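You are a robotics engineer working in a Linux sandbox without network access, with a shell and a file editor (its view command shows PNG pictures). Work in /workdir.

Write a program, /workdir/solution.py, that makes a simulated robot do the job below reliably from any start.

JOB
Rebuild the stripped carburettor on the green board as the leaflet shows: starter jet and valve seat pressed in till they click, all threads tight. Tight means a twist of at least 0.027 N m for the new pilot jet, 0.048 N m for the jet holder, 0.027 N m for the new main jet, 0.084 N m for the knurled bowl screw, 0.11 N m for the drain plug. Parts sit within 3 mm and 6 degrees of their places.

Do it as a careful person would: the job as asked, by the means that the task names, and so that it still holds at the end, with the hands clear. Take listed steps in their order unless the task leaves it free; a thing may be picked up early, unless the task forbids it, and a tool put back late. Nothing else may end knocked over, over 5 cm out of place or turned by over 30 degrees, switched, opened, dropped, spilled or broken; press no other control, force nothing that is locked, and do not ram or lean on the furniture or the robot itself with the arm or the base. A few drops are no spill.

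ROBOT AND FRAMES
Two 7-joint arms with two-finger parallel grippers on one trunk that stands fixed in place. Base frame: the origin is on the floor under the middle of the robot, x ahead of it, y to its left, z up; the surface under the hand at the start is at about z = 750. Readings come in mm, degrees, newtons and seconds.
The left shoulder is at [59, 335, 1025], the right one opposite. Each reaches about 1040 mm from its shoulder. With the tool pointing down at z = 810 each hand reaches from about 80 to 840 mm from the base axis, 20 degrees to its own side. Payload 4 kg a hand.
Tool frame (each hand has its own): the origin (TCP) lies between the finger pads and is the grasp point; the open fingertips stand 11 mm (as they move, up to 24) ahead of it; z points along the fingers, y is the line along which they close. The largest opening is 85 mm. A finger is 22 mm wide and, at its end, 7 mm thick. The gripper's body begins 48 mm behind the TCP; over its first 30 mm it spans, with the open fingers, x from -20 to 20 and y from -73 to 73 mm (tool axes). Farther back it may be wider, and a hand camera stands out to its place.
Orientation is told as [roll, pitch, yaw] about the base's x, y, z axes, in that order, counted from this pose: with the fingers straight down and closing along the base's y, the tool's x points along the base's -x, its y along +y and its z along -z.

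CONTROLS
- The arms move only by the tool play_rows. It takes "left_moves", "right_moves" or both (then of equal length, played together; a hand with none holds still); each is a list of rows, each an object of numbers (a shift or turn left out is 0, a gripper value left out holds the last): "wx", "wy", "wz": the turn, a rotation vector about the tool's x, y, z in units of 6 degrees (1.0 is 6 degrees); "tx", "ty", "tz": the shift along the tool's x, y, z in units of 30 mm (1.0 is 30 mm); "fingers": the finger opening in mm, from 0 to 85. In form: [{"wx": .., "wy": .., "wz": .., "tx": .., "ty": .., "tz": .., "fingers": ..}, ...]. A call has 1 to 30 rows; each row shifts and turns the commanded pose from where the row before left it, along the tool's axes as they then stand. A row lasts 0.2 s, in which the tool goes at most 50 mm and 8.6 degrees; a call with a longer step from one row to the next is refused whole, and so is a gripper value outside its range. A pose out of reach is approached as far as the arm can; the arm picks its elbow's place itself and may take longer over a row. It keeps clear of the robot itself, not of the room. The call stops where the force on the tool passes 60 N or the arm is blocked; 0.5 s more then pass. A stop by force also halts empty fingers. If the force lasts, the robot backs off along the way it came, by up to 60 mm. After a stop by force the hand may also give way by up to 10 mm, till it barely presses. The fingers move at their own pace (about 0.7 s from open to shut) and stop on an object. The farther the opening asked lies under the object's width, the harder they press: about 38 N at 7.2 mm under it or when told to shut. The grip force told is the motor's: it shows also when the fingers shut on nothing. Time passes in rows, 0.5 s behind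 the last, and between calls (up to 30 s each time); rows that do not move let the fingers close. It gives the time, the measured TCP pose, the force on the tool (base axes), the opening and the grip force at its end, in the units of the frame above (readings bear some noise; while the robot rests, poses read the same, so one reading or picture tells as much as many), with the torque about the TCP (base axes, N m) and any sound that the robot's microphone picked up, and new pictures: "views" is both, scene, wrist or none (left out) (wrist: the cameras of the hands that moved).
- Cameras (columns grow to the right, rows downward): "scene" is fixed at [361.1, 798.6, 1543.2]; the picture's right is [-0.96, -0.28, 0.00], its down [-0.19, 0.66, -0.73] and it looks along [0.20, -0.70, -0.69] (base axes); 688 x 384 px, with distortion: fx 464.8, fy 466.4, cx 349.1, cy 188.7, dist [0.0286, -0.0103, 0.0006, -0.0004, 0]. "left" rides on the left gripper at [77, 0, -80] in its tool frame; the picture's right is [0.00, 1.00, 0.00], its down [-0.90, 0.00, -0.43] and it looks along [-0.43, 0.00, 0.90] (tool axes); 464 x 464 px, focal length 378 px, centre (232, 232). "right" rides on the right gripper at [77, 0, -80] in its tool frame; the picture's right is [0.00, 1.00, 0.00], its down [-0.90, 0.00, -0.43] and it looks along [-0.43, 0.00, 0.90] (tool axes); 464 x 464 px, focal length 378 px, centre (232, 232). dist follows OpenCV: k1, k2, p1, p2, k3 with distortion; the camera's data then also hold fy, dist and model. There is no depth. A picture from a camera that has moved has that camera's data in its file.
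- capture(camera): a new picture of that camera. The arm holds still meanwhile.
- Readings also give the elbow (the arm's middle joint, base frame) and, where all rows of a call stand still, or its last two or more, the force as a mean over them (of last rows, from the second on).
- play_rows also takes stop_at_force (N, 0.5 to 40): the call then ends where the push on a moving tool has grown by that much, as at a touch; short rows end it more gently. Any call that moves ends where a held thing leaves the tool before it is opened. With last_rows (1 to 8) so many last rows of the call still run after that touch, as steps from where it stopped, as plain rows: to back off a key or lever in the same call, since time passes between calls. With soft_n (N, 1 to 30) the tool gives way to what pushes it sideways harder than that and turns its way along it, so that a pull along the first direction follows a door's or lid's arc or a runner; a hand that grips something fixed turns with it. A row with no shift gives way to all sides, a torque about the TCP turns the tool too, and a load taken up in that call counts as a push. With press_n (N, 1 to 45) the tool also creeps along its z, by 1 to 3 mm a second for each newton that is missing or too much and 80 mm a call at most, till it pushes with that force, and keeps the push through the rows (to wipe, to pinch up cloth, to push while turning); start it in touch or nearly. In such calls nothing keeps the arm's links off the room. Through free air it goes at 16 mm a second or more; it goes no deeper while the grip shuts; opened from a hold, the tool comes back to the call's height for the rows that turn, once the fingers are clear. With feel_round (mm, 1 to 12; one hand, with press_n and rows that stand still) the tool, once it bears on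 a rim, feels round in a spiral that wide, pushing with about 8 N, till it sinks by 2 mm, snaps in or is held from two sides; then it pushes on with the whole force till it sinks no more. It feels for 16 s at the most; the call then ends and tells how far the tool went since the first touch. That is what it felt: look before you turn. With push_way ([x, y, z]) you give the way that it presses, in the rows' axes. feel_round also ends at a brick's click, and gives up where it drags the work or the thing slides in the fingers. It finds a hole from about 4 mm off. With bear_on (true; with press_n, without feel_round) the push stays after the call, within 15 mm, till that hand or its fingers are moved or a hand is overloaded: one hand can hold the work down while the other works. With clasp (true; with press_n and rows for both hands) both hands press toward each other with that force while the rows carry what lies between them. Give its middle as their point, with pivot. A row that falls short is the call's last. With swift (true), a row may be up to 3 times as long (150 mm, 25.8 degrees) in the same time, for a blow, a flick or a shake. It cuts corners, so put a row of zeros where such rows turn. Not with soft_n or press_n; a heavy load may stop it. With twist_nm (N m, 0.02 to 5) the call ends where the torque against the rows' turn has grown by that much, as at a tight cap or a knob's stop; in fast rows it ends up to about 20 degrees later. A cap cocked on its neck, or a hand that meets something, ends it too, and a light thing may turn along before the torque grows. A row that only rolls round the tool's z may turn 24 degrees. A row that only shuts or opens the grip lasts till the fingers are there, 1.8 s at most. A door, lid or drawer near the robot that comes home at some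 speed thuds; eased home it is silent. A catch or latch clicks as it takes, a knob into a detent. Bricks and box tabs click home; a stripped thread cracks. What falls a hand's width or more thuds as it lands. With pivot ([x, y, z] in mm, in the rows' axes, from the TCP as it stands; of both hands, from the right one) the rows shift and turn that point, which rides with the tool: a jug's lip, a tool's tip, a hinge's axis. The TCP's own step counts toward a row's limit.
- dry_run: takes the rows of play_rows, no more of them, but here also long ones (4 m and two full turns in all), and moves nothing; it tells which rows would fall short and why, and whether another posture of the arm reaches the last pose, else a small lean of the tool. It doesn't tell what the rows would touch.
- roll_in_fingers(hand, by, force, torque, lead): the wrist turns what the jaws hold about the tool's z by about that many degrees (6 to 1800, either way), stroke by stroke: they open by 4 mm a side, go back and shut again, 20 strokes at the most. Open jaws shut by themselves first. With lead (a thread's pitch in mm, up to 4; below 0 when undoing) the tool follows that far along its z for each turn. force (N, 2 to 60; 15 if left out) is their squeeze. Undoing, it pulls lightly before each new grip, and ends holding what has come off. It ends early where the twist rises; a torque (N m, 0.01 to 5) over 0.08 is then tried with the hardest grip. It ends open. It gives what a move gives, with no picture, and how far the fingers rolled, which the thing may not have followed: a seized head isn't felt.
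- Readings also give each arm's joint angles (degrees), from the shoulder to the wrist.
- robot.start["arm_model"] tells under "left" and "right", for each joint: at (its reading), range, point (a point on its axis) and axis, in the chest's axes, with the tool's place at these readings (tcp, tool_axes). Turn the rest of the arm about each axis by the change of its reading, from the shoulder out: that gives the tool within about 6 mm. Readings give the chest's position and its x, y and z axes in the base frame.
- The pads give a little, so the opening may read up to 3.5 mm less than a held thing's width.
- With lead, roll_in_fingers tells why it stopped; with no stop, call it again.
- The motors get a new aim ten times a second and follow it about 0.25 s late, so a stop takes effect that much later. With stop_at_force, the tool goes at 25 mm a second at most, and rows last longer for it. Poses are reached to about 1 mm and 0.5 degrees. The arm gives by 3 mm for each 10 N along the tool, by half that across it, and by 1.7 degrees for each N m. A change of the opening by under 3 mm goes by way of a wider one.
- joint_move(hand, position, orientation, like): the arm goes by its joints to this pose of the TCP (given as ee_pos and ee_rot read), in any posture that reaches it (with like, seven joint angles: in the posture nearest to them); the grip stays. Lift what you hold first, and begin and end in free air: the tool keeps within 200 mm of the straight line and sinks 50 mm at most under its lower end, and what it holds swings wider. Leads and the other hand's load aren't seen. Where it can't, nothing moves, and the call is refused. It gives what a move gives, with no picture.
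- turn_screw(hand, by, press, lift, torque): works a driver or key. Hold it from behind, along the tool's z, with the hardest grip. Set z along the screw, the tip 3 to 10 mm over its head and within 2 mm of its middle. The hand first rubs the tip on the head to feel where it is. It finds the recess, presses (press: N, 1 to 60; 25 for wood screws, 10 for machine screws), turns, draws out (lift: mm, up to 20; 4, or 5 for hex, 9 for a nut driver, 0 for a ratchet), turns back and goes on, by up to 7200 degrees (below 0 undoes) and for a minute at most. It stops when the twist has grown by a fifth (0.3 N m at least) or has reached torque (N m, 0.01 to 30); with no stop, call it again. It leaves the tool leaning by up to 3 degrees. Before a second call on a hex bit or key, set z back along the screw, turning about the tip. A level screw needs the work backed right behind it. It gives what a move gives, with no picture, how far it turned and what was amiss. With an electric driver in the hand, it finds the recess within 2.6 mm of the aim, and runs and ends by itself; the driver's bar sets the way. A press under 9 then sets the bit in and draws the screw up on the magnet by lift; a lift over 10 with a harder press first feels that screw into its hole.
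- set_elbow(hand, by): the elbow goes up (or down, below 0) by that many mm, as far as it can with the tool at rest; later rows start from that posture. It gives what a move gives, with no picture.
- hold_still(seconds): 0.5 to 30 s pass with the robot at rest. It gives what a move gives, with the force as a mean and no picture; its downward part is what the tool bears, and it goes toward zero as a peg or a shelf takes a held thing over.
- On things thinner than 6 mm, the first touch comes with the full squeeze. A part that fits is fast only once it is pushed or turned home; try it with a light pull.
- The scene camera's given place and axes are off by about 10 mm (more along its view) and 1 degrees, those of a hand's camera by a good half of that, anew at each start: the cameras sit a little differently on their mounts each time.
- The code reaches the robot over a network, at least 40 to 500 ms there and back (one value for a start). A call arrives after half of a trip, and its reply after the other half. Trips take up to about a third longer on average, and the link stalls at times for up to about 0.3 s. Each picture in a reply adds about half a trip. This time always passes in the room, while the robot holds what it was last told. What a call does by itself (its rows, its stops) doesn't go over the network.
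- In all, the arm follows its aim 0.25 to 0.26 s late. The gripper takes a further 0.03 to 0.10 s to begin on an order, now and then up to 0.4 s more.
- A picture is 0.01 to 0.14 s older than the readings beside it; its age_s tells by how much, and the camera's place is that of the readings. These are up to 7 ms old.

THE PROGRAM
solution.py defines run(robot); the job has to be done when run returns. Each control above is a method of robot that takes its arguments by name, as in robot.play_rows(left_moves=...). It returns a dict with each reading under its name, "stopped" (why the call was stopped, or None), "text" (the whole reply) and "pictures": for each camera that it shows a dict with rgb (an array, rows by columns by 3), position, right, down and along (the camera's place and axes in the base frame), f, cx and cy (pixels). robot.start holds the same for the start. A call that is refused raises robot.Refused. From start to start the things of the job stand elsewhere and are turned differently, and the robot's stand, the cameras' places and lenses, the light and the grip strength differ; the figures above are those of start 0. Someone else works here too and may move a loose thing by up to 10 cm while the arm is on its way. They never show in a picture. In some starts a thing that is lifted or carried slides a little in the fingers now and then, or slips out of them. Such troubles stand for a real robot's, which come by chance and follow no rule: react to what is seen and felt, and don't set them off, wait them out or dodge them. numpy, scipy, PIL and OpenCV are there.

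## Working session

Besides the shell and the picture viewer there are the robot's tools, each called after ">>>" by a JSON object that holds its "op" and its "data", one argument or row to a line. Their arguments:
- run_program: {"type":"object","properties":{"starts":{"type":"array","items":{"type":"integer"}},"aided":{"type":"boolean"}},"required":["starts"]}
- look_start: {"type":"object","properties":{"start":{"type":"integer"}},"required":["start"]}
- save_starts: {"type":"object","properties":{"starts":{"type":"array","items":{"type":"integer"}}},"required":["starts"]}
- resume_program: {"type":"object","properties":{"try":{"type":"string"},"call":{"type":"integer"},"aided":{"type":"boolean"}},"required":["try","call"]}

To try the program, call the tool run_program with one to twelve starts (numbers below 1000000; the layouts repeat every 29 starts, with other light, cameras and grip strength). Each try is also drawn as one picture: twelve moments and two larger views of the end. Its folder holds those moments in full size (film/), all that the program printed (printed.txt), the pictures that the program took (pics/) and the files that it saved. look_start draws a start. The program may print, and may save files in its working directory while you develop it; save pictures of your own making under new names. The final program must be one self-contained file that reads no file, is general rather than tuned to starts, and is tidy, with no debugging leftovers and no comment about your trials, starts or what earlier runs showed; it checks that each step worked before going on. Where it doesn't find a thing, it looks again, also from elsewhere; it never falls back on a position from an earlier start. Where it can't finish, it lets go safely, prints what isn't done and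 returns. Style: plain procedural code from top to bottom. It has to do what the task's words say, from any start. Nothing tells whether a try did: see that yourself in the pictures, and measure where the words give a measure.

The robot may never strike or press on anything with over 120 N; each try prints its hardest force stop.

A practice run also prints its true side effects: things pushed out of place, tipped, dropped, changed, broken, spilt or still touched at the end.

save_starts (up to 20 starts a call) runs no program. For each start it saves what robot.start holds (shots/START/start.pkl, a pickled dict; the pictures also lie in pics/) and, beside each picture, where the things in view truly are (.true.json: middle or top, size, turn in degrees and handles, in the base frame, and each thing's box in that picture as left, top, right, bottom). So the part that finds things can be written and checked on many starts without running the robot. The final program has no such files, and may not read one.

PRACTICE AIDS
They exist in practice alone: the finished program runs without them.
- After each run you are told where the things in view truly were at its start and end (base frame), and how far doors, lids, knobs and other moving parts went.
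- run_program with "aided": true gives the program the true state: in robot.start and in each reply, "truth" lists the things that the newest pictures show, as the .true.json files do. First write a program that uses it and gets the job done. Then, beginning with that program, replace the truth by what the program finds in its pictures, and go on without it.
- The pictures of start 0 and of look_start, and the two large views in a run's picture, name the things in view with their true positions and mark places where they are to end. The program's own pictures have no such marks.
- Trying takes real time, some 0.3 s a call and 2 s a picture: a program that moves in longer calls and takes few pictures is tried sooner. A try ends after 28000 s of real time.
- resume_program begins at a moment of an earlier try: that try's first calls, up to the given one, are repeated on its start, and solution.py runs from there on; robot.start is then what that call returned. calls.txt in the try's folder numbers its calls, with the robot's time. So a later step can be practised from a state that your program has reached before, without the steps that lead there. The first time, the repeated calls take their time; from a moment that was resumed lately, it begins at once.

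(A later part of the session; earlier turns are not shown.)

```bash
cd /workdir && for s in 290 296 302; do W=260 ./lg $s | grep -v -e "^ *\[" -e steps -e "zero rows" | tail -n +6; done; awk '$2>302 && $2<313 || $2>494 && $2<511' runs/027_start291/joints.txt | cut -c1-220
```

```text
 51.9 search #18 jet baffle 0.81 [626.5 -50.2 768.]; main jet 0.72 [677.4 254.9 768.]; valve seat 0.70 [635.4 46.8 769.]; jet holder 0.70 [643.5 -18.1 771.3]; pilot jet 0.68 [648.5 172.7 770.]; drain plug 0.67 [583.1 -334.6 770.9]; starter jet 0.65 [48
 133.0 one [[0.57 -0.65 0.7 0.41 -0.1]
 147.3 slow [[0.01 -0.43 0.44 -0.45 1.35]
 161.8 still [[-1.25 -0.45 -0.12 0.09 0.58]
 175.4 guard [[-0.14 -0.05 1.32 -0.58 1.13]
 180.2 inspect #20 starter jet -> starter jet 0.60 [488.3 128.8 772.2]; pilot jet 0.37 [488.3 129.3 769.7]; float needle 0.29 [488.3 129.6 770.] | true (([488., 129., 772.]), 0, 110.0)
 180.2 TAKE starter jet left cost 2.4 lean 0 u 130 grip [6. 0. 36.4] 
 192.5 grip #21 d [-0.4 -0.4 -0.] tilt 0.4 m 0.72 w 6.3 g 43 true-est [0.3 0.4 -0.3] T1
 196.4 grip #22 d [-0. 0. 0.] tilt 0.3 m 0.66 w 6.3 g 43 true-est [0.4 -0.4 -0.4] T1
 196.4 body #22 d [0.2 0.4 -0.1] 0.0 m 0.72
 203.8 advance True foot [-23.6 -19.3 7.4] F [-0.9 0.2 -1.1]
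 204.9 grip #23 d [-0. 0. 0.] tilt 0.1 m 0.63 w 6.3 g 44 true-est [0.3 0.5 -0.1] T0
 204.9 body #23 d [0.1 -0.2 0.1] -0.0 m 0.73
 212.3 HEARD snap
 212.3 advance False foot [-22.7 -19.1 1.1] F [0.1 0.1 2.5]
 216.1 HEARD pop
 216.1 regrip [0.1 0. -0.2]
 232.1 pull 0.0:0[snap] 0.1:-4 0.1:-4 5.4:3[pop] 3.7:-0 4.6:0 4.5:-0 5.9:0 7.1:0 7.0:0 7.8:0 8.9:0 F [-0.2 -0.2 0.3]
 256.2 push 1.1:0 2.2:-1 2.9:-0 2.8:-1 3.3:-1 4.5:0 5.2:-0 5.1:0 6.5:0 7.5:-0 8.2:-1 8.4:-2 9.0:-2[snap] 9.0:-2 9.0:-2 9.0:-2 9.0:-5 9.0:-7 F [-0.2 1.5 7.1]
 259.7 HEARD pop
 259.7 regrip [-1. 0.6 -0.2]
 261.1 pull 0.0:5[snap] F [-1.1 -0.3 4.6]
 264.1 regrip [-0.3 0. 0.]
 271.1 side 0.0:1 0.1:-1 0.2:-1 0.3:-2 0.9:-3 F [2.8 -1.5 3.4]
 283.1 side back 0.4:3 0.5:1 0.7:1 0.8:-1 0.8:-1 0.8:-1 0.9:-3 0.9:-3 1.0:-6 F [-5.8 2.6 5.5]
 286.2 regrip [-0.5 0.8 0.3]
 287.5 pull 0.0:4 F [-5. 4. 4.4]
 290.6 regrip [-0.8 0.3 -0.9]
 292.9 top press
 301.7 advance touched [-0.2 0.6 -0.2]
 305.0 after [0.2 0.1 -0.4]
 313.1 regrip [-1.8 1.2 0.1]
 322.6 pull 0.0:0 0.8:1[pop] 1.8:-0 3.0:0 2.8:-0 4.4:-1 F [0. -0.2 -0.6]
 327.2 regrip [0.9 -0.8 1.2]
 334.3 body #25 d [-0.2 -0.1 -0.2] 0.1 m 0.66
 334.3 seen #25 starter jet merit 0.58 miss [0.1 0.5 0.2] tilt 0.4 yaw 5 true miss [0.2 0.7 1.6] T0
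 340.8 inspect #27 valve seat -> | true (([583., 40., 769.]), 0, 57.0)
 371.0 survey (260, ([635.4, 46.8, 769.])) 6
 371.0 search #33 valve seat 0.73 [583. 40.3 768.9]
 376.9 inspect #35 valve seat -> valve seat 0.69 [582.8 40.3 768.8]; main jet 0.46 [581.4 38.4 768.]; pilot jet 0.41 [583.4 42.7 769.6] | true (([583., 40., 769.]), 0, 57.0)
 376.9 TAKE valve seat right cost 6.9 lean 0 u 219 grip [-3.3 0. 31.4] 
 386.4 grip #36 d [-0.9 0.1 0.1] tilt 1.3 m 0.61 w 10.7 g 44 true-est [0.4 -0.5 -0.7] T0
 391.5 grip #37 d [0.3 0. 0.1] tilt 2.9 m 0.69 w 10.7 g 45 true-est [0.5 0.1 -0.1] T0
 391.5 body #37 d [-0.3 0.2 0.1] -0.2 m 0.66
 399.5 advance True foot [-15.5 -0. 6.7] F [-0.3 -0.3 0.7]
 402.6 regrip [0.9 -0.2 0.1]
 418.6 pull 0.0:-1 1.3:-0 2.7:1 2.6:-0 3.3:1 4.6:-1 4.5:1 5.8:-0 5.7:-1 6.7:0 7.7:-0 7.9:0 F [-0.2 0.3 0.2]
 442.6 push 0.0:0 1.1:-1 0.9:-0 2.1:-0 3.2:0 3.1:1 4.0:-1 4.6:-2 4.8:-3 7.3:0 7.2:1 7.6:-1 7.6:-2 7.6:-5 7.6:-4 7.6:-6 7.6:-7 7.6:-7 F [-1.2 -0.3 7.1]
 445.7 regrip [0.6 0.4 -0.8]
 447.0 pull -1.1:5[snap] F [-1.4 -0.2 4.9]
 452.2 regrip [-0.5 -0.1 0.4]
 458.9 side 0.1:-3 0.1:-2 0.2:-5 0.4:-7 0.4:-6 F [-3.8 -4.2 3.5]
 471.0 side back 0.0:7 -0.7:3[pop] -0.1:3[snap] -0.1:3 -0.1:3 0.0:1 0.0:-0 0.5:-2 0.9:-2 F [0.3 2.2 -0.3]
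 474.8 HEARD pop
 474.8 regrip [1.1 0.8 -0.3]
 482.8 pull 0.0:-0 1.3:1 1.4:0 2.9:-0 3.7:-0 4.7:0 F [-0.1 0.5 0.4]
 486.4 regrip [0.8 1.1 1.6]
 488.9 top press
 495.8 advance touched [-1.6 1.6 -0.7]
 498.2 HEARD snap
 499.3 after [0.3 -0.4 0.4]
 505.0 HEARD snap
 507.0 HEARD pop
 509.3 HEARD pop
 509.3 regrip [0.1 0.2 0.4]
 514.6 pull -0.1:0 -0.1:-3[snap] -0.1:-2 -0.1:-6 F [0.2 0.9 -6.]
 517.9 regrip [0.2 0.4 0.4]
 525.1 body #39 d [-0.1 -0.3 -0.1] -0.1 m 0.73
 525.1 seen #39 valve seat merit 0.74 miss [-0.1 -0. -0.5] tilt 0.5 yaw 1 true miss [0.1 0.5 0.6] T0
 533.4 PRINT Not fitted: pilot jet, jet holder, main jet, float needle, jet baffle, twin float, gasket, float bowl, first screw, second screw, copper washer, drain plug, intake collar.
 533.4 end real 907 cpu 36 pics 39
 61.5 search #18 jet baffle 0.77 [691. 136.9 767.8]; valve seat 0.70 [556.7 215.8 768.9]; starter jet 0.65 [537.7 264.9 772.3]; jet holder 0.63 [716.9 289.9 771.3]; twin float 0.62 [707.8 196.9 773.9]; main jet 0.59 [484.7 -200.6 756.1]; pilot jet 0.58 [68
 102.7 inspect #20 starter jet -> starter jet 0.64 [538.1 264.8 772.5]; pilot jet 0.36 [537.7 264.9 769.7]; float needle 0.30 [538.3 264.7 770.] | true (([538., 265., 772.]), 0, 159.0)
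 102.7 TAKE starter jet left cost 2.4 lean 0 u 173 grip [6. 0. 36.4] 
 115.2 grip #21 d [-0.4 -0.2 0.] tilt 1.0 m 0.76 w 6.5 g 33 true-est [0.4 -0.2 -0.2] T1
 119.9 grip #22 d [-0. 0. 0.] tilt 0.4 m 0.72 w 6.5 g 34 true-est [0. -0.2 0.4] T1
 119.9 body #22 d [-0. 0.3 -0.] 0.2 m 0.65
 128.8 HEARD snap
 128.8 advance False foot [-21.9 -18.8 1.4] F [1.2 -1.2 1.]
 133.1 regrip [-0.6 1.4 0.6]
 151.5 pull 0.0:0 1.2:0[pop] 2.1:0 2.3:-0 2.9:-0 4.1:-1 4.0:0 5.3:0 6.3:-0 7.2:1 7.3:-1 8.3:-0 F [0.4 -0.4 -0.5]
 179.1 push 0.9:0 2.1:1 2.0:-0 2.8:-0 3.8:0 3.9:-0 5.0:-0 6.1:0 7.0:-1 7.0:-0 7.2:-2 8.3:-2[snap] 8.3:-2 8.3:-3 8.3:-4 8.3:-5 8.3:-6 8.3:-7 F [-0.2 2.2 7.1]
 182.6 regrip [-0.3 -0.1 0.2]
 184.1 pull 0.0:7 F [-2.5 2.9 6.8]
 189.8 regrip [0.2 0.1 -0.7]
 197.5 side 0.0:-1 0.6:-1[pop] 0.6:-2 0.5:-3[snap] 0.5:-4 F [-0.4 4.3 1.7]
 211.3 side back 0.1:3 0.2:3 0.3:2 0.3:2 0.4:2 0.5:-2 0.5:-2 0.5:-3 0.6:-4 F [-0.3 -3.7 -0.1]
 214.8 regrip [-0.1 0.5 -0.2]
 223.9 pull 0.1:0 0.1:-2 0.1:-1 0.1:-3 4.4:-1[pop] 4.4:0 F [-0.8 -3. 0.4]
 228.1 regrip [0.5 0.3 0.8]
 230.7 top press
 240.1 advance touched [-0.6 0.4 0.9]
 243.7 after [0. 0.6 -0.8]
 256.1 regrip [-0.3 -0.6 0.]
 265.2 pull 0.9:-0 0.9:0 2.8:0 3.7:-0 3.6:1 4.5:1 F [1.2 1.9 1.1]
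 270.5 regrip [-0.7 0.5 0.]
 278.5 body #24 d [0.2 -0.1 -0.1] 0.1 m 0.66
 278.5 seen #24 starter jet merit 0.62 miss [0.2 0.5 0.4] tilt 0.2 yaw 2 true miss [0. 0.4 1.2] T0
 285.1 inspect #26 valve seat -> valve seat 0.63 [557. 215.9 768.9]; main jet 0.43 [558.3 217.4 768.]; pilot jet 0.40 [558. 216.3 769.8] | true (([557., 216., 769.]), 0, 142.0)
 285.1 TAKE valve seat left cost 7.3 lean 0 u 14 grip [-3.3 0. 31.4] 
 302.4 grip #27 d [-0.1 0.4 -0.1] tilt 1.2 m 0.50 w 11.0 g 34 true-est [-0.5 -0.1 -1.1] T1
 307.8 grip #28 d [-0.6 -0.2 0.] tilt 0.7 m 0.58 w 11.0 g 35 true-est [-0.1 -0.3 -0.9] T1
 307.8 body #28 d [-0.2 0. 0.] -0.1 m 0.60
 316.5 advance True foot [-15.3 0.9 9.4] F [-0.8 0.2 -1.]
 317.6 grip #29 d [-0.5 -0.1 0.1] tilt 2.2 m 0.61 w 11.0 g 34 true-est [0.8 -0.4 -0.5] T1
 317.6 body #29 d [-0.1 -0.2 0.1] 0.0 m 0.64
 326.6 advance True foot [-16. 0.2 7.8] F [-0.3 -0.1 0.6]
 330.8 regrip [-0.7 1. 0.]
 349.1 pull 0.0:0 1.0:0 1.9:-1 3.2:0 2.9:-0 4.0:0 4.8:-0 5.8:-1 6.9:0 7.5:-0 8.8:0 8.6:0 F [0.5 0.1 0.]
 376.7 push -0.1:-1 1.0:0 2.2:0 3.2:0 3.1:0 4.1:0 5.1:0 5.5:-0 5.7:-1 6.0:-3 7.9:-1 8.6:-1 8.6:-1 8.8:-3 9.6:-4[snap] 9.6:-4 9.6:-3 9.6:-6 F [-2.9 0.8 5.6]
 384.8 HEARD pop
 384.8 regrip [-1.7 0. 0.9]
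 390.9 pull -0.1:-0 1.3:1 2.3:-1 2.2:-0 F [-0.3 0.3 -0.2]
 393.9 HEARD snap
 395.5 regrip [-0.3 -0.1 0.4]
 403.1 side 0.3:-1 0.4:-3 0.6:-4 0.9:-6 1.0:-7 F [5.9 -3.1 1.]
 416.8 side back -0.0:6 0.0:4 0.4:1 0.4:1 0.6:-0 1.0:-2 1.1:-3 1.1:-2 1.3:-5 F [-4.2 3.2 0.7]
 418.9 HEARD pop
 420.5 regrip [0.5 -0.1 -0.5]
 429.7 pull 0.2:1 0.2:-0 0.3:0 1.0:-1 1.7:-2 4.2:0 F [-1.1 -0.2 0.3]
 433.8 regrip [-0.2 -0.6 -0.3]
 436.5 top press
 443.0 HEARD snap
 446.6 after [0.2 1. -1.]
 451.6 HEARD snap
 456.7 HEARD pop
 456.7 regrip [-0.3 1.3 0.7]
 465.9 pull 0.0:1 1.6:1 2.2:-1 3.1:-1 3.6:-1 5.1:-0 F [-0.1 0.4 -0.2]
 470.0 regrip [0.4 -0.7 0.3]
 471.6 HEARD pop
 478.2 body #31 d [0.3 0.2 -0.3] -0.2 m 0.57
 478.2 seen #31 valve seat merit 0.71 miss [-0.4 -0.1 0.6] tilt 0.4 yaw 1 true miss [-0.7 0.1 1.4] T0
 486.6 PRINT Not fitted: pilot jet, jet holder, main jet, float needle, jet baffle, twin float, gasket, float bowl, first screw, second screw, copper washer, drain plug, intake collar.
 486.6 end real 903 cpu 44 pics 31
 54.7 search #18 main jet 0.67 [483.8 -119.7 768.3]; jet baffle 0.67 [452. 165.7 756.6]; valve seat 0.66 [518.7 306.5 769.4]; float bowl 0.65 [557.8 -130.7 786.]; pilot jet 0.63 [434.6 92.4 757.7]; jet holder 0.58 [495. 80.9 771.3]; twin float 0.55 [
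 87.9 inspect #20 starter jet -> starter jet 0.67 [661.4 203.9 772.5]; pilot jet 0.38 [661. 204.2 769.7]; float needle 0.30 [661.4 203.7 770.] | true (([661., 204., 772.]), 0, 105.0)
 87.9 TAKE starter jet left cost 2.6 lean 0 u 177 grip [6. 0. 36.4] 
 100.7 grip #21 d [-0.3 0.1 0.] tilt 0.6 m 0.60 w 6.4 g 27 true-est [0.4 -0.5 -0.4] T1
 104.8 grip #22 d [0. -0.1 0.] tilt 0.5 m 0.61 w 6.4 g 27 true-est [0.2 0.1 0.] T1
 104.8 body #22 d [0.1 0.1 -0.1] -0.1 m 0.70
 113.2 HEARD snap
 113.2 advance True foot [-21.9 -18.6 1.3] F [0.4 -1. 1.4]
 115.6 pressed [-4. 2.5 13.3]
 118.8 regrip [-0.3 -0.8 -1.]
 135.6 pull 0.0:12 -0.1:11 -0.1:10 -0.1:9 -0.1:10 -0.1:8 -0.1:6 -0.1:5 -0.1:4 -0.1:5 -0.1:4 -0.1:3 F [-0.4 -0.8 3.2]
 155.1 push 0.0:-2 0.0:-3 0.0:-5 0.0:-5 0.0:-6 0.0:-8 0.0:-7 0.0:-10 0.0:-11 0.1:-12 0.1:-12 0.2:-13 0.5:-14 0.6:-14 F [-4.2 3. 14.3]
 160.5 HEARD pop
 160.5 regrip [0.1 -0.8 2.3]
 166.1 pull 0.0:0 0.1:0 1.0:-0 2.1:-0 F [-0.6 0.1 -0.4]
 173.2 regrip [0. -0.4 0.7]
 180.2 side -0.0:0 0.8:-2 1.0:-3 1.0:-3 1.2:-5 F [-0.8 4.5 0.7]
 192.8 side back 0.3:3 0.3:3 0.4:2 0.5:2 0.9:-1 1.2:-3 1.3:-2 1.3:-2 1.9:-4 F [2.6 -3.5 0.4]
 197.8 regrip [-0.4 -0.6 0.]
 206.2 pull 0.0:0 1.2:-0 1.1:0 2.0:2 3.3:-0 4.1:0 F [-0.1 0.1 0.1]
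 209.9 regrip [-0.2 -0.4 -0.3]
 212.5 top press
 221.0 advance touched [0.2 0.2 1.3]
 224.4 after [0.1 1.2 -1.4]
 235.6 regrip [-0.3 0.1 0.3]
 244.0 pull 1.1:0 2.1:0 2.0:-1 2.9:-0 2.8:0 4.0:-0 F [-0.2 0.7 -0.5]
 247.6 regrip [0.3 -1.3 0.6]
 255.3 body #24 d [0. 0.4 -0.1] -0.1 m 0.70
 255.3 seen #24 starter jet merit 0.62 miss [-0.1 0.5 0.5] tilt 0.6 yaw 11 true miss [0. 0.5 1.2] T0
 262.8 inspect #26 valve seat -> valve seat 0.64 [518.5 305.7 769.2]; main jet 0.42 [518.8 307.8 768.]; pilot jet 0.42 [517.4 304.2 769.6] | true (([518., 306., 769.]), 0, -139.0)
 262.8 TAKE valve seat left cost 6.7 lean 0 u 64 grip [-3.3 0. 31.4] 
 277.6 grip #27 d [-0.6 0.1 0.1] tilt 2.7 m 0.63 w 10.8 g 28 true-est [1.1 0.3 0.2] T1
 282.1 grip #28 d [-0.1 -0.2 0.] tilt 1.2 m 0.56 w 10.8 g 28 true-est [0.5 0.5 -0.1] T1
 282.1 body #28 d [0.1 -0.1 0.1] -0.1 m 0.63
 290.4 HEARD snap
 290.4 advance True foot [-15.6 0. 5.1] F [1.1 -0.2 -1.6]
 292.9 pressed [-3.2 3.9 13.3]
 296.1 regrip [-0.9 -0.4 0.9]
 297.5 pull -0.1:14 F [-3.6 1.4 14.3]
 300.3 push 0.1:-14 0.6:-15 F [-2.4 2.3 15.1]
 307.5 regrip [1.4 -0.3 -0.1]
 311.7 pull 0.0:-2 0.0:-2 0.0:-5 F [-0.9 0. -4.6]
 312.9 HEARD pop
 315.3 regrip [-0.1 -0.6 -0.6]
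 322.3 side 0.0:0 0.6:-3 0.8:-3 0.8:-4 1.1:-6 F [5.9 0.1 -0.5]
 334.8 side back 0.2:3 0.1:3 0.4:1 0.4:1 0.5:1 1.0:-1 1.4:-3 1.5:-3 1.6:-4 F [-4.4 2.3 0.9]
 342.2 regrip [0.8 0.2 0.9]
 350.6 pull 1.3:0 1.1:1 2.0:0 3.0:-0 3.6:-1 3.5:-0 F [0.1 -1. -0.4]
 354.4 regrip [-0.2 -0.8 1.]
 356.8 top press
 364.6 advance touched [0.4 0.2 0.3]
 367.0 HEARD snap
 368.0 after [1. -0.2 -0.3]
 374.5 HEARD snap
 379.5 HEARD pop
 381.8 regrip [1.6 0.3 -0.1]
 391.8 pull 0.0:-2 0.0:-4 1.7:-0[pop] 3.1:-1 3.9:-0 3.8:0 F [-0.8 0. 0.3]
 394.2 HEARD snap
 395.2 HEARD pop
 398.6 regrip [0.1 -0.8 1.1]
 406.7 body #30 d [0.5 0.2 0.1] -0.1 m 0.66
 406.7 seen #30 valve seat merit 0.70 miss [0. 0.1 1.1] tilt 0.7 yaw -2 true miss [0.4 0.3 1.1] T0
 415.8 PRINT Not fitted: pilot jet, jet holder, main jet, float needle, jet baffle, twin float, gasket, float bowl, first screw, second screw, copper washer, drain plug, intake collar.
 415.8 end real 795 cpu 33 pics 30
right 302.1 [591.5, -19.5, 928.4] [-0.1, -0.3, -165.4] [25.2, 48.3, -11.9, 55.2, 8.9, 77.6, -20.5] 11.1 [0.3, 0.5, -0.8] [0.0, -0.02, 0.0]
right 305.8 [597.3, -18.2, 933.1] [-0.1, 0.1, 89.9] [34.9, 48.1, 11.9, 53.8, -8.9, 78.8, -115.3] 0.0 [0.4, 0.3, -0.1] [-0.01, 0.0, 0.01]
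right 306.6 [595.9, -18.2, 921.9] [-0.1, 0.1, 90.0] [35.1, 48.3, 11.8, 55.6, -8.9, 76.8, -115.1] 0.0 [-0.3, -0.8, 0.6] [0.03, 0.0, -0.04]
right 307.5 [595.8, -18.8, 920.7] [-0.1, 0.1, 90.0] [35.0, 48.3, 11.8, 55.8, -8.9, 76.6, -115.1] 0.0 [0.3, -0.3, -0.2] [0.01, 0.0, -0.01]
right 309.7 [595.7, -17.2, 915.9] [-0.1, 0.1, 90.0] [35.2, 48.6, 11.8, 56.1, -9.0, 76.0, -115.1] 0.0 [-0.5, 0.1, 1.0] [-0.02, 0.0, 0.01]
right 312.0 [595.6, -17.3, 915.7] [-0.6, -0.2, 90.0] [35.3, 48.2, 11.9, 57.1, -9.0, 74.9, -115.0] 0.0 [-4.6, -2.5, 15.9] [0.0, -0.02, 0.04]
right 312.8 [597.4, -17.5, 929.9] [-0.1, 0.1, 90.0] [35.0, 48.3, 12.0, 54.1, -9.0, 78.4, -115.2] 0.0 [0.1, -1.0, -0.5] [0.0, -0.03, -0.02]
right 494.6 [616.4, -28.2, 931.1] [0.1, 0.0, 89.1] [33.4, 50.3, 13.3, 49.8, -10.4, 80.8, -114.0] 16.0 [0.0, 0.2, 0.4] [-0.03, 0.04, 0.02]
right 501.9 [615.7, -24.2, 928.4] [-0.1, -0.1, -31.4] [17.1, 54.3, -33.4, 48.6, 26.8, 83.0, 106.9] 0.1 [-0.9, -1.0, -0.9] [-0.01, -0.01, 0.01]
right 503.4 [616.6, -24.0, 928.8] [0.1, -0.2, 0.2] [15.4, 55.4, -39.0, 48.5, 31.5, 83.9, 136.5] 0.1 [0.1, 0.5, 0.3] [0.01, -0.02, 0.01]
right 504.3 [614.6, -24.5, 917.2] [-0.3, 0.2, 0.2] [15.0, 56.3, -40.4, 49.5, 33.0, 83.4, 135.4] 0.1 [-0.1, -0.2, -0.5] [-0.01, -0.02, 0.01]
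right 505.2 [616.0, -24.6, 916.7] [0.0, -0.1, 0.1] [14.7, 56.2, -40.5, 50.0, 33.0, 82.6, 135.3] 0.1 [-0.4, 0.1, 0.4] [0.0, -0.01, 0.01]
right 507.1 [616.1, -24.5, 915.6] [0.0, -0.1, 0.1] [14.7, 56.2, -40.4, 50.1, 33.0, 82.5, 135.3] 0.1 [0.7, -0.5, -0.1] [-0.01, -0.01, -0.02]
right 509.4 [616.0, -24.4, 915.4] [0.4, -0.6, 0.1] [14.3, 55.8, -40.5, 51.2, 33.0, 81.3, 135.0] 0.1 [-3.6, -3.0, 14.9] [0.08, -0.05, 0.01]
right 510.3 [616.8, -24.5, 929.2] [0.1, -0.3, 0.1] [14.9, 55.6, -40.5, 48.6, 32.7, 84.1, 135.9] 0.1 [0.5, -0.3, -0.3] [0.03, 0.02, 0.04]
```

```bash
cd /workdir && ls runs/027_start290; grep -h HEARD runs/02*/log.txt | awk '{$1="";print}' | sort | uniq -c; grep -n -i -e snap -e pop runs/027_start290/calls.txt | head; head -5 runs/027_start290/calls.txt | cut -c1-300; awk '$2>495 && $2<511' runs/027_start290/joints.txt | cut -c1-220
```

```text
calls.txt
data.pkl
film
film.png
joints.txt
log.txt
pics
printed.txt
solution.py
times.txt
     20  HEARD pop
     20  HEARD snap
      1  HEARD snap, pop
      1  snap 75.3
1 1.4 s play_rows
2 5.1 s play_rows
3 7.4 s play_rows
4 7.6 s capture
5 9.1 s play_rows
right 495.8 [524.2, -31.6, 910.5] [0.3, -0.2, 0.0] [15.7, 43.1, -32.1, 75.0, 22.9, 67.8, 130.9] 0.1 [-1.6, 1.6, -0.7] [0.07, 0.04, -0.01]
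right 498.2 [525.0, -31.6, 908.8] [0.5, -0.5, 0.0] [15.6, 43.1, -32.0, 75.4, 23.1, 67.2, 130.8] 0.1 [-3.9, 0.0, 15.6] [0.01, 0.15, -0.02]
right 499.3 [523.8, -34.3, 923.0] [0.1, -0.3, 0.0] [15.5, 42.2, -32.3, 74.2, 22.7, 69.6, 131.2] 0.1 [0.3, -0.4, 0.4] [0.0, -0.02, 0.01]
right 500.2 [523.1, -33.0, 962.4] [0.2, -0.3, 0.0] [15.6, 40.3, -33.2, 70.1, 21.6, 75.3, 132.2] 0.1 [0.2, 0.3, 1.0] [0.02, 0.0, 0.01]
right 502.0 [522.1, -30.3, 930.8] [0.1, 0.1, -30.0] [19.1, 40.7, -25.9, 73.1, 17.5, 70.0, 104.6] 16.0 [-1.0, 1.2, 0.9] [0.02, 0.0, 0.0]
right 502.9 [521.3, -32.2, 908.7] [0.1, 0.1, -29.9] [18.9, 41.7, -25.6, 75.5, 18.1, 66.7, 104.1] 16.0 [-0.1, 0.3, -0.5] [0.04, -0.01, -0.01]
right 504.1 [521.2, -32.4, 908.5] [0.0, 0.1, -29.9] [18.9, 41.7, -25.6, 75.6, 18.1, 66.7, 104.1] 16.0 [0.3, 0.4, -0.2] [-0.03, -0.03, 0.02]
right 505.0 [521.6, -31.1, 905.5] [0.1, 0.1, -29.9] [19.0, 42.0, -25.5, 75.7, 18.3, 66.2, 104.0] 16.0 [-1.0, 1.3, 2.0] [0.02, -0.02, -0.01]
right 506.1 [520.8, -32.1, 902.7] [0.5, -0.3, -29.6] [18.9, 41.7, -25.5, 76.8, 18.6, 65.0, 103.9] 16.0 [-0.1, 0.0, 0.1] [0.02, -0.01, -0.02]
right 507.0 [521.5, -30.4, 905.1] [0.0, 0.2, -29.6] [19.0, 42.2, -25.7, 75.4, 18.2, 66.5, 104.3] 16.0 [0.6, -0.2, -0.9] [0.01, -0.02, 0.0]
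right 507.9 [520.7, -31.7, 903.8] [0.4, -0.3, -30.1] [19.0, 41.7, -25.4, 76.7, 18.5, 65.2, 103.5] 16.0 [0.2, 0.0, 0.2] [-0.01, 0.01, 0.02]
right 509.3 [521.0, -31.3, 904.1] [0.5, -0.3, -30.1] [19.0, 41.6, -25.5, 76.7, 18.5, 65.1, 103.5] 10.9 [0.1, 0.2, 0.4] [0.01, -0.01, -0.04]
```

```bash
cd /workdir && W=230 ./lg 297 | tail -n +6; grep -h STOP runs/02*/log.txt | cut -c8-200 | sort | uniq -c | sort -rn | head -20
```

```text
 52.0 search #18 jet baffle 0.79 [479.6 286.5 768.]; valve seat 0.68 [475.3 50.5 769.]; jet holder 0.65 [576.7 269.5 771.3]; main jet 0.63 [577.7 334.5 768.]; float bowl 0.63 [636.9 212.8 785.4]; twin float 0.61 [510.4 407.1 
 52.0 carry body [-60. -20. 0.] 0
 105.2 body #20 d [-2.9 0.2 -0.] 0.4 m 0.73
 105.2 carried [0.1 2.9 -0.] 0.4
 112.0 inspect #22 twin float -> twin float 0.64 [511. 407.8 762.6] | true (([511., 407., 762.]), 0, -134.0)
 112.0 TAKE twin float left cost 2.1 lean 0 u 36 grip [8. 0. 29.9] 
 126.8 PRINT Trouble with the twin float: the fingers did not get it.
 137.2 body #24 d [0.2 0.1 0.1] -0.1 m 0.64
 142.7 inspect #26 twin float -> | true (([567., 439., 762.]), 0, -134.0)
 148.2 inspect #28 twin float -> | true (([567., 439., 762.]), 0, -134.0)
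 191.9 survey (260, None) 16
 191.9 search #44 twin float 0.60 [567.1 439.3 762.1]
 208.9 inspect #46 twin float -> twin float 0.59 [567.1 439.2 762.3] | true (([567., 439., 762.]), 0, -134.0)
 208.9 TAKE twin float left cost 2.4 lean 0 u 215 grip [8. 0. 29.9] 
 221.5 grip #47 d [-0.5 0. 0.1] tilt 1.8 m 0.65 w 44.6 g 21 true-est [-0. -0.2 0.7] T0
 226.8 grip #48 d [0.1 -0. 0.] tilt 0.1 m 0.63 w 44.6 g 21 true-est [0.8 -0.3 0.7] T2
 226.8 body #48 d [-0.1 0.2 0.1] 0.1 m 0.69
 235.6 advance True foot [0.2 1.4 10.1] F [-0.2 -0.9 1.2]
 236.9 grip #49 d [-0.1 -0. 0.] tilt 0.0 m 0.63 w 44.6 g 20 true-est [0.6 0.1 0.4] T2
 236.9 body #49 d [0. 0.1 0.] 0.0 m 0.64
 245.0 advance False foot [-1.3 0. 5.8] F [0. 0.2 3.7]
 245.0 release foot [-1.3 0. 5.8] [0. 0.2 3.7]
 252.3 body #51 d [-0.1 -0.1 -0.] 0.0 m 0.68
 252.3 seen #51 twin float merit 0.60 miss [-0.1 0.1 0.1] tilt 1.3 yaw -0 true miss [-0.3 -0. -0.9] T0
 265.6 inspect #53 gasket -> gasket 1.11 [654.6 -80.5 772.] | true (([655., -80., 772.]), 0, -90.0)
 265.6 TAKE gasket right cost 4.1 lean 1 u 67 grip [0. 0. 16.] 
 278.9 grip #54 d [-1.1 0.2 0.6] tilt 0.5 m 0.74 w 58.7 g 21 true-est [0. -0.2 -1.] T1
 286.6 grip #55 d [0.2 -0.5 0.1] tilt 0.3 m 0.75 w 58.7 g 21 true-est [0.4 0.3 -0.7] T0
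 286.6 body #55 d [-0.2 -0. -0.] -0.0 m 0.51
 296.2 advance True foot [0.7 -0.7 3.3] F [0.5 0.6 0.7]
 296.2 release foot [0.7 -0.7 3.3] [0.5 0.6 0.7]
 302.7 body #57 d [0.1 -0.2 -0.] -0.1 m 0.55
 302.7 seen #57 gasket merit 0.61 miss [0.3 -0.3 1.2] tilt 2.0 yaw -0 true miss [-0.2 0.1 0.5] T0
 314.3 inspect #59 float bowl -> float bowl 0.63 [637. 212.9 785.8] | true (([637., 213., 786.]), 0, -10.0)
 314.3 TAKE float bowl left cost 2.1 lean 0 u 182 grip [0. 0. 39.3] 
 330.4 grip #60 d [-0.3 -0. 0.4] tilt 0.1 m 0.56 w 58.0 g 21 true-est [0.3 -0.2 -0.7] T1
 335.1 grip #61 d [-0. 0.2 0.] tilt 0.3 m 0.56 w 58.0 g 21 true-est [0.6 0.2 -0.2] T1
 335.1 body #61 d [-0. 0.1 0.] 0.1 m 0.58
 345.2 advance False foot [-0.3 0.3 2.7] F [0.1 0.8 2.5]
 345.2 release foot [-0.3 0.3 2.7] [0.1 0.8 2.5]
 352.4 body #63 d [-0.1 -0.1 0.] 0.0 m 0.57
 352.4 seen #63 float bowl merit 0.63 miss [0.5 -0.4 0.4] tilt 0.5 yaw 0 true miss [-0.1 0.1 0.8] T0
 366.0 inspect #65 first screw -> first screw 0.87 [674.7 -162.5 793.4] | true None
 366.0 TAKE first screw right cost 3.1 lean 0 u 194 grip [0. 0. 74.4] 
 378.7 grip #66 d [-1.1 0.6 -0.] tilt 1.6 m 0.54 w 12.8 g 21 None
 382.2 grip #67 d [-1.1 -0.2 -0.] tilt 1.0 m 0.66 w 12.8 g 21 None
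 382.2 body #67 d [-0.3 0.2 -0.1] 0.0 m 0.57
 388.1 advance True foot [46.8 -0.1 41.7] F [0.1 -0.5 0.9]
 389.0 grip #68 d [-0.6 -0.1 0.] tilt 0.6 m 0.73 w 12.8 g 21 None
 389.0 body #68 d [0.1 0.2 -0.1] 0.0 m 0.56
 395.4 advance True foot [46.9 -1.4 41.7] F [0.1 0.7 0.7]
 396.2 grip #69 d [0. 0. 0.1] tilt 0.1 m 0.73 w 12.8 g 20 None
 396.2 body #69 d [-0. -0.1 -0.] -0.0 m 0.58
 402.5 advance True foot [47.2 0.6 41.7] F [0.8 -0.6 -0.3]
 403.4 grip #70 d [-0.9 -0.2 -0.] tilt 1.0 m 0.65 w 12.8 g 20 None
 403.4 body #70 d [0.2 -0.1 -0.1] 0.1 m 0.55
 410.1 advance True foot [45.5 -0.4 41.9] F [-0.5 -0.1 0.5]
 410.9 grip #71 d [-0.9 -0.1 -0.] tilt 0.8 m 0.70 w 12.8 g 21 None
 410.9 body #71 d [-0.3 -0. -0.] -0.1 m 0.58
 416.9 advance True foot [47.2 -0.4 41.8] F [-0.9 -0.6 0.6]
 417.8 grip #72 d [-0.6 -0.1 0.] tilt 0.5 m 0.74 w 12.8 g 21 None
 417.8 body #72 d [0. 0.2 0.] 0.1 m 0.57
 424.1 advance True foot [46.5 -1.3 41.6] F [-0.1 0.2 1.7]
 425.0 PRINT Trouble with the first screw: it does not go in.
 435.3 advance True foot [214.7 45.6 -55.9] F [-1.1 -0.1 0.8]
 435.3 release foot [214.7 45.6 -55.9] [-1.1 -0.1 0.8]
 444.0 body #74 d [-0.2 0. 0.] 0.1 m 0.53
 449.7 inspect #76 first screw -> | true None
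 472.1 survey (260, ([674.3, -162.6, 838.8])) 6
 472.1 Traceback (most recent call last):
 File "solution.py", line 1762, in run
 try: _run(robot)
 ~~~~^^^^^^^
 File "solution.py", line 1676, in run
 if not fit_part(name):
 ~~~~~~~~^^^^^^
 File "solution.py", line 1819, in fit_part
 return _fp(name) if list(PLACES).index(name)>=7 else True
 ~~~^^^^^^
 File "solution.py", line 1626, in fit_part
 insert(fetch(name))
 ~~~~~^^^^^^
 File "solution.py", line 1496, in fetch
 pose = find(name)
 File "solution.py", line 1145, in find
 search(survey(distance, place), [name], fixtures())
 ~~~~~~^^^^^^^^^^^^^^^^^^^^^^^^^^^^^^^^^^^^^^^^^^^^^
 File "solution.py", line 1702, in g
 r=f(*a,**k)
 File "solution.py", line 951, in search
 heights, size, radius, count = SIGHTING[name]
 ~~~~~~~~^^^^^^
KeyError: 'first screw'

 472.1 end real 719 cpu 60 pics 82
      1 08 total 1802 300 w14.2 z56.7 Mz0.03 F[-0. -0. -1.]; 301 w14.2 z53.7 Mz0.03 F[-4.  0.  3.]; 300 w15.9 z51.5 Mz-0.03 F[ 2. -1.  0.]; 300 w16.5 z50.6 Mz0.01 F[-1.  1.  1.]; 301 w13.9 z52.4 Mz0.00
      1 07 total 2239 300 w12.9 z48.4 Mz-0.01 F[-1. -3.  1.]; 300 w12.5 z44.9 Mz0.04 F[-1. -1.  0.]; 300 w12.2 z42.1 Mz-0.03 F[-1.  2. -0.]; 300 w12.3 z43.1 Mz-0.01 F[-0. -0. -1.]; 300 w12.3 z41.8 Mz-0
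      1 07 total 2233 301 w12.9 z48.4 Mz0.03 F[0. 3. 1.]; 300 w12.8 z45.8 Mz0.01 F[-2. -4.  0.]; 301 w12.8 z44.9 Mz-0.02 F[-3. -5.  1.]; 301 w12.7 z41.8 Mz0.01 F[2. 2. 1.]; 300 w12.4 z42.7 Mz-0.02 F[-2
      1 07 total 2169 300 w8.2 z32.7 Mz-0.03 F[-3. -2. -2.]; 301 w7.9 z30.1 Mz0.02 F[-3.  1. -0.]; 301 w8.1 z28.3 Mz0.02 F[ 2. -2.  1.]; 300 w8.1 z28.0 Mz0.00 F[ 0.  3. -0.]; 300 w8.0 z27.7 Mz0.03 F[ 0
      1 07 total 2159 300 w9.9 z24.7 Mz-0.01 F[-2. -2. -3.]; 301 w10.0 z22.3 Mz-0.01 F[-3. -2. -0.]; 301 w9.7 z20.6 Mz-0.01 F[-0.  0.  0.]; 300 w10.0 z21.1 Mz-0.03 F[ 1.  2. -1.]; 301 w10.1 z20.2 Mz-0.
```

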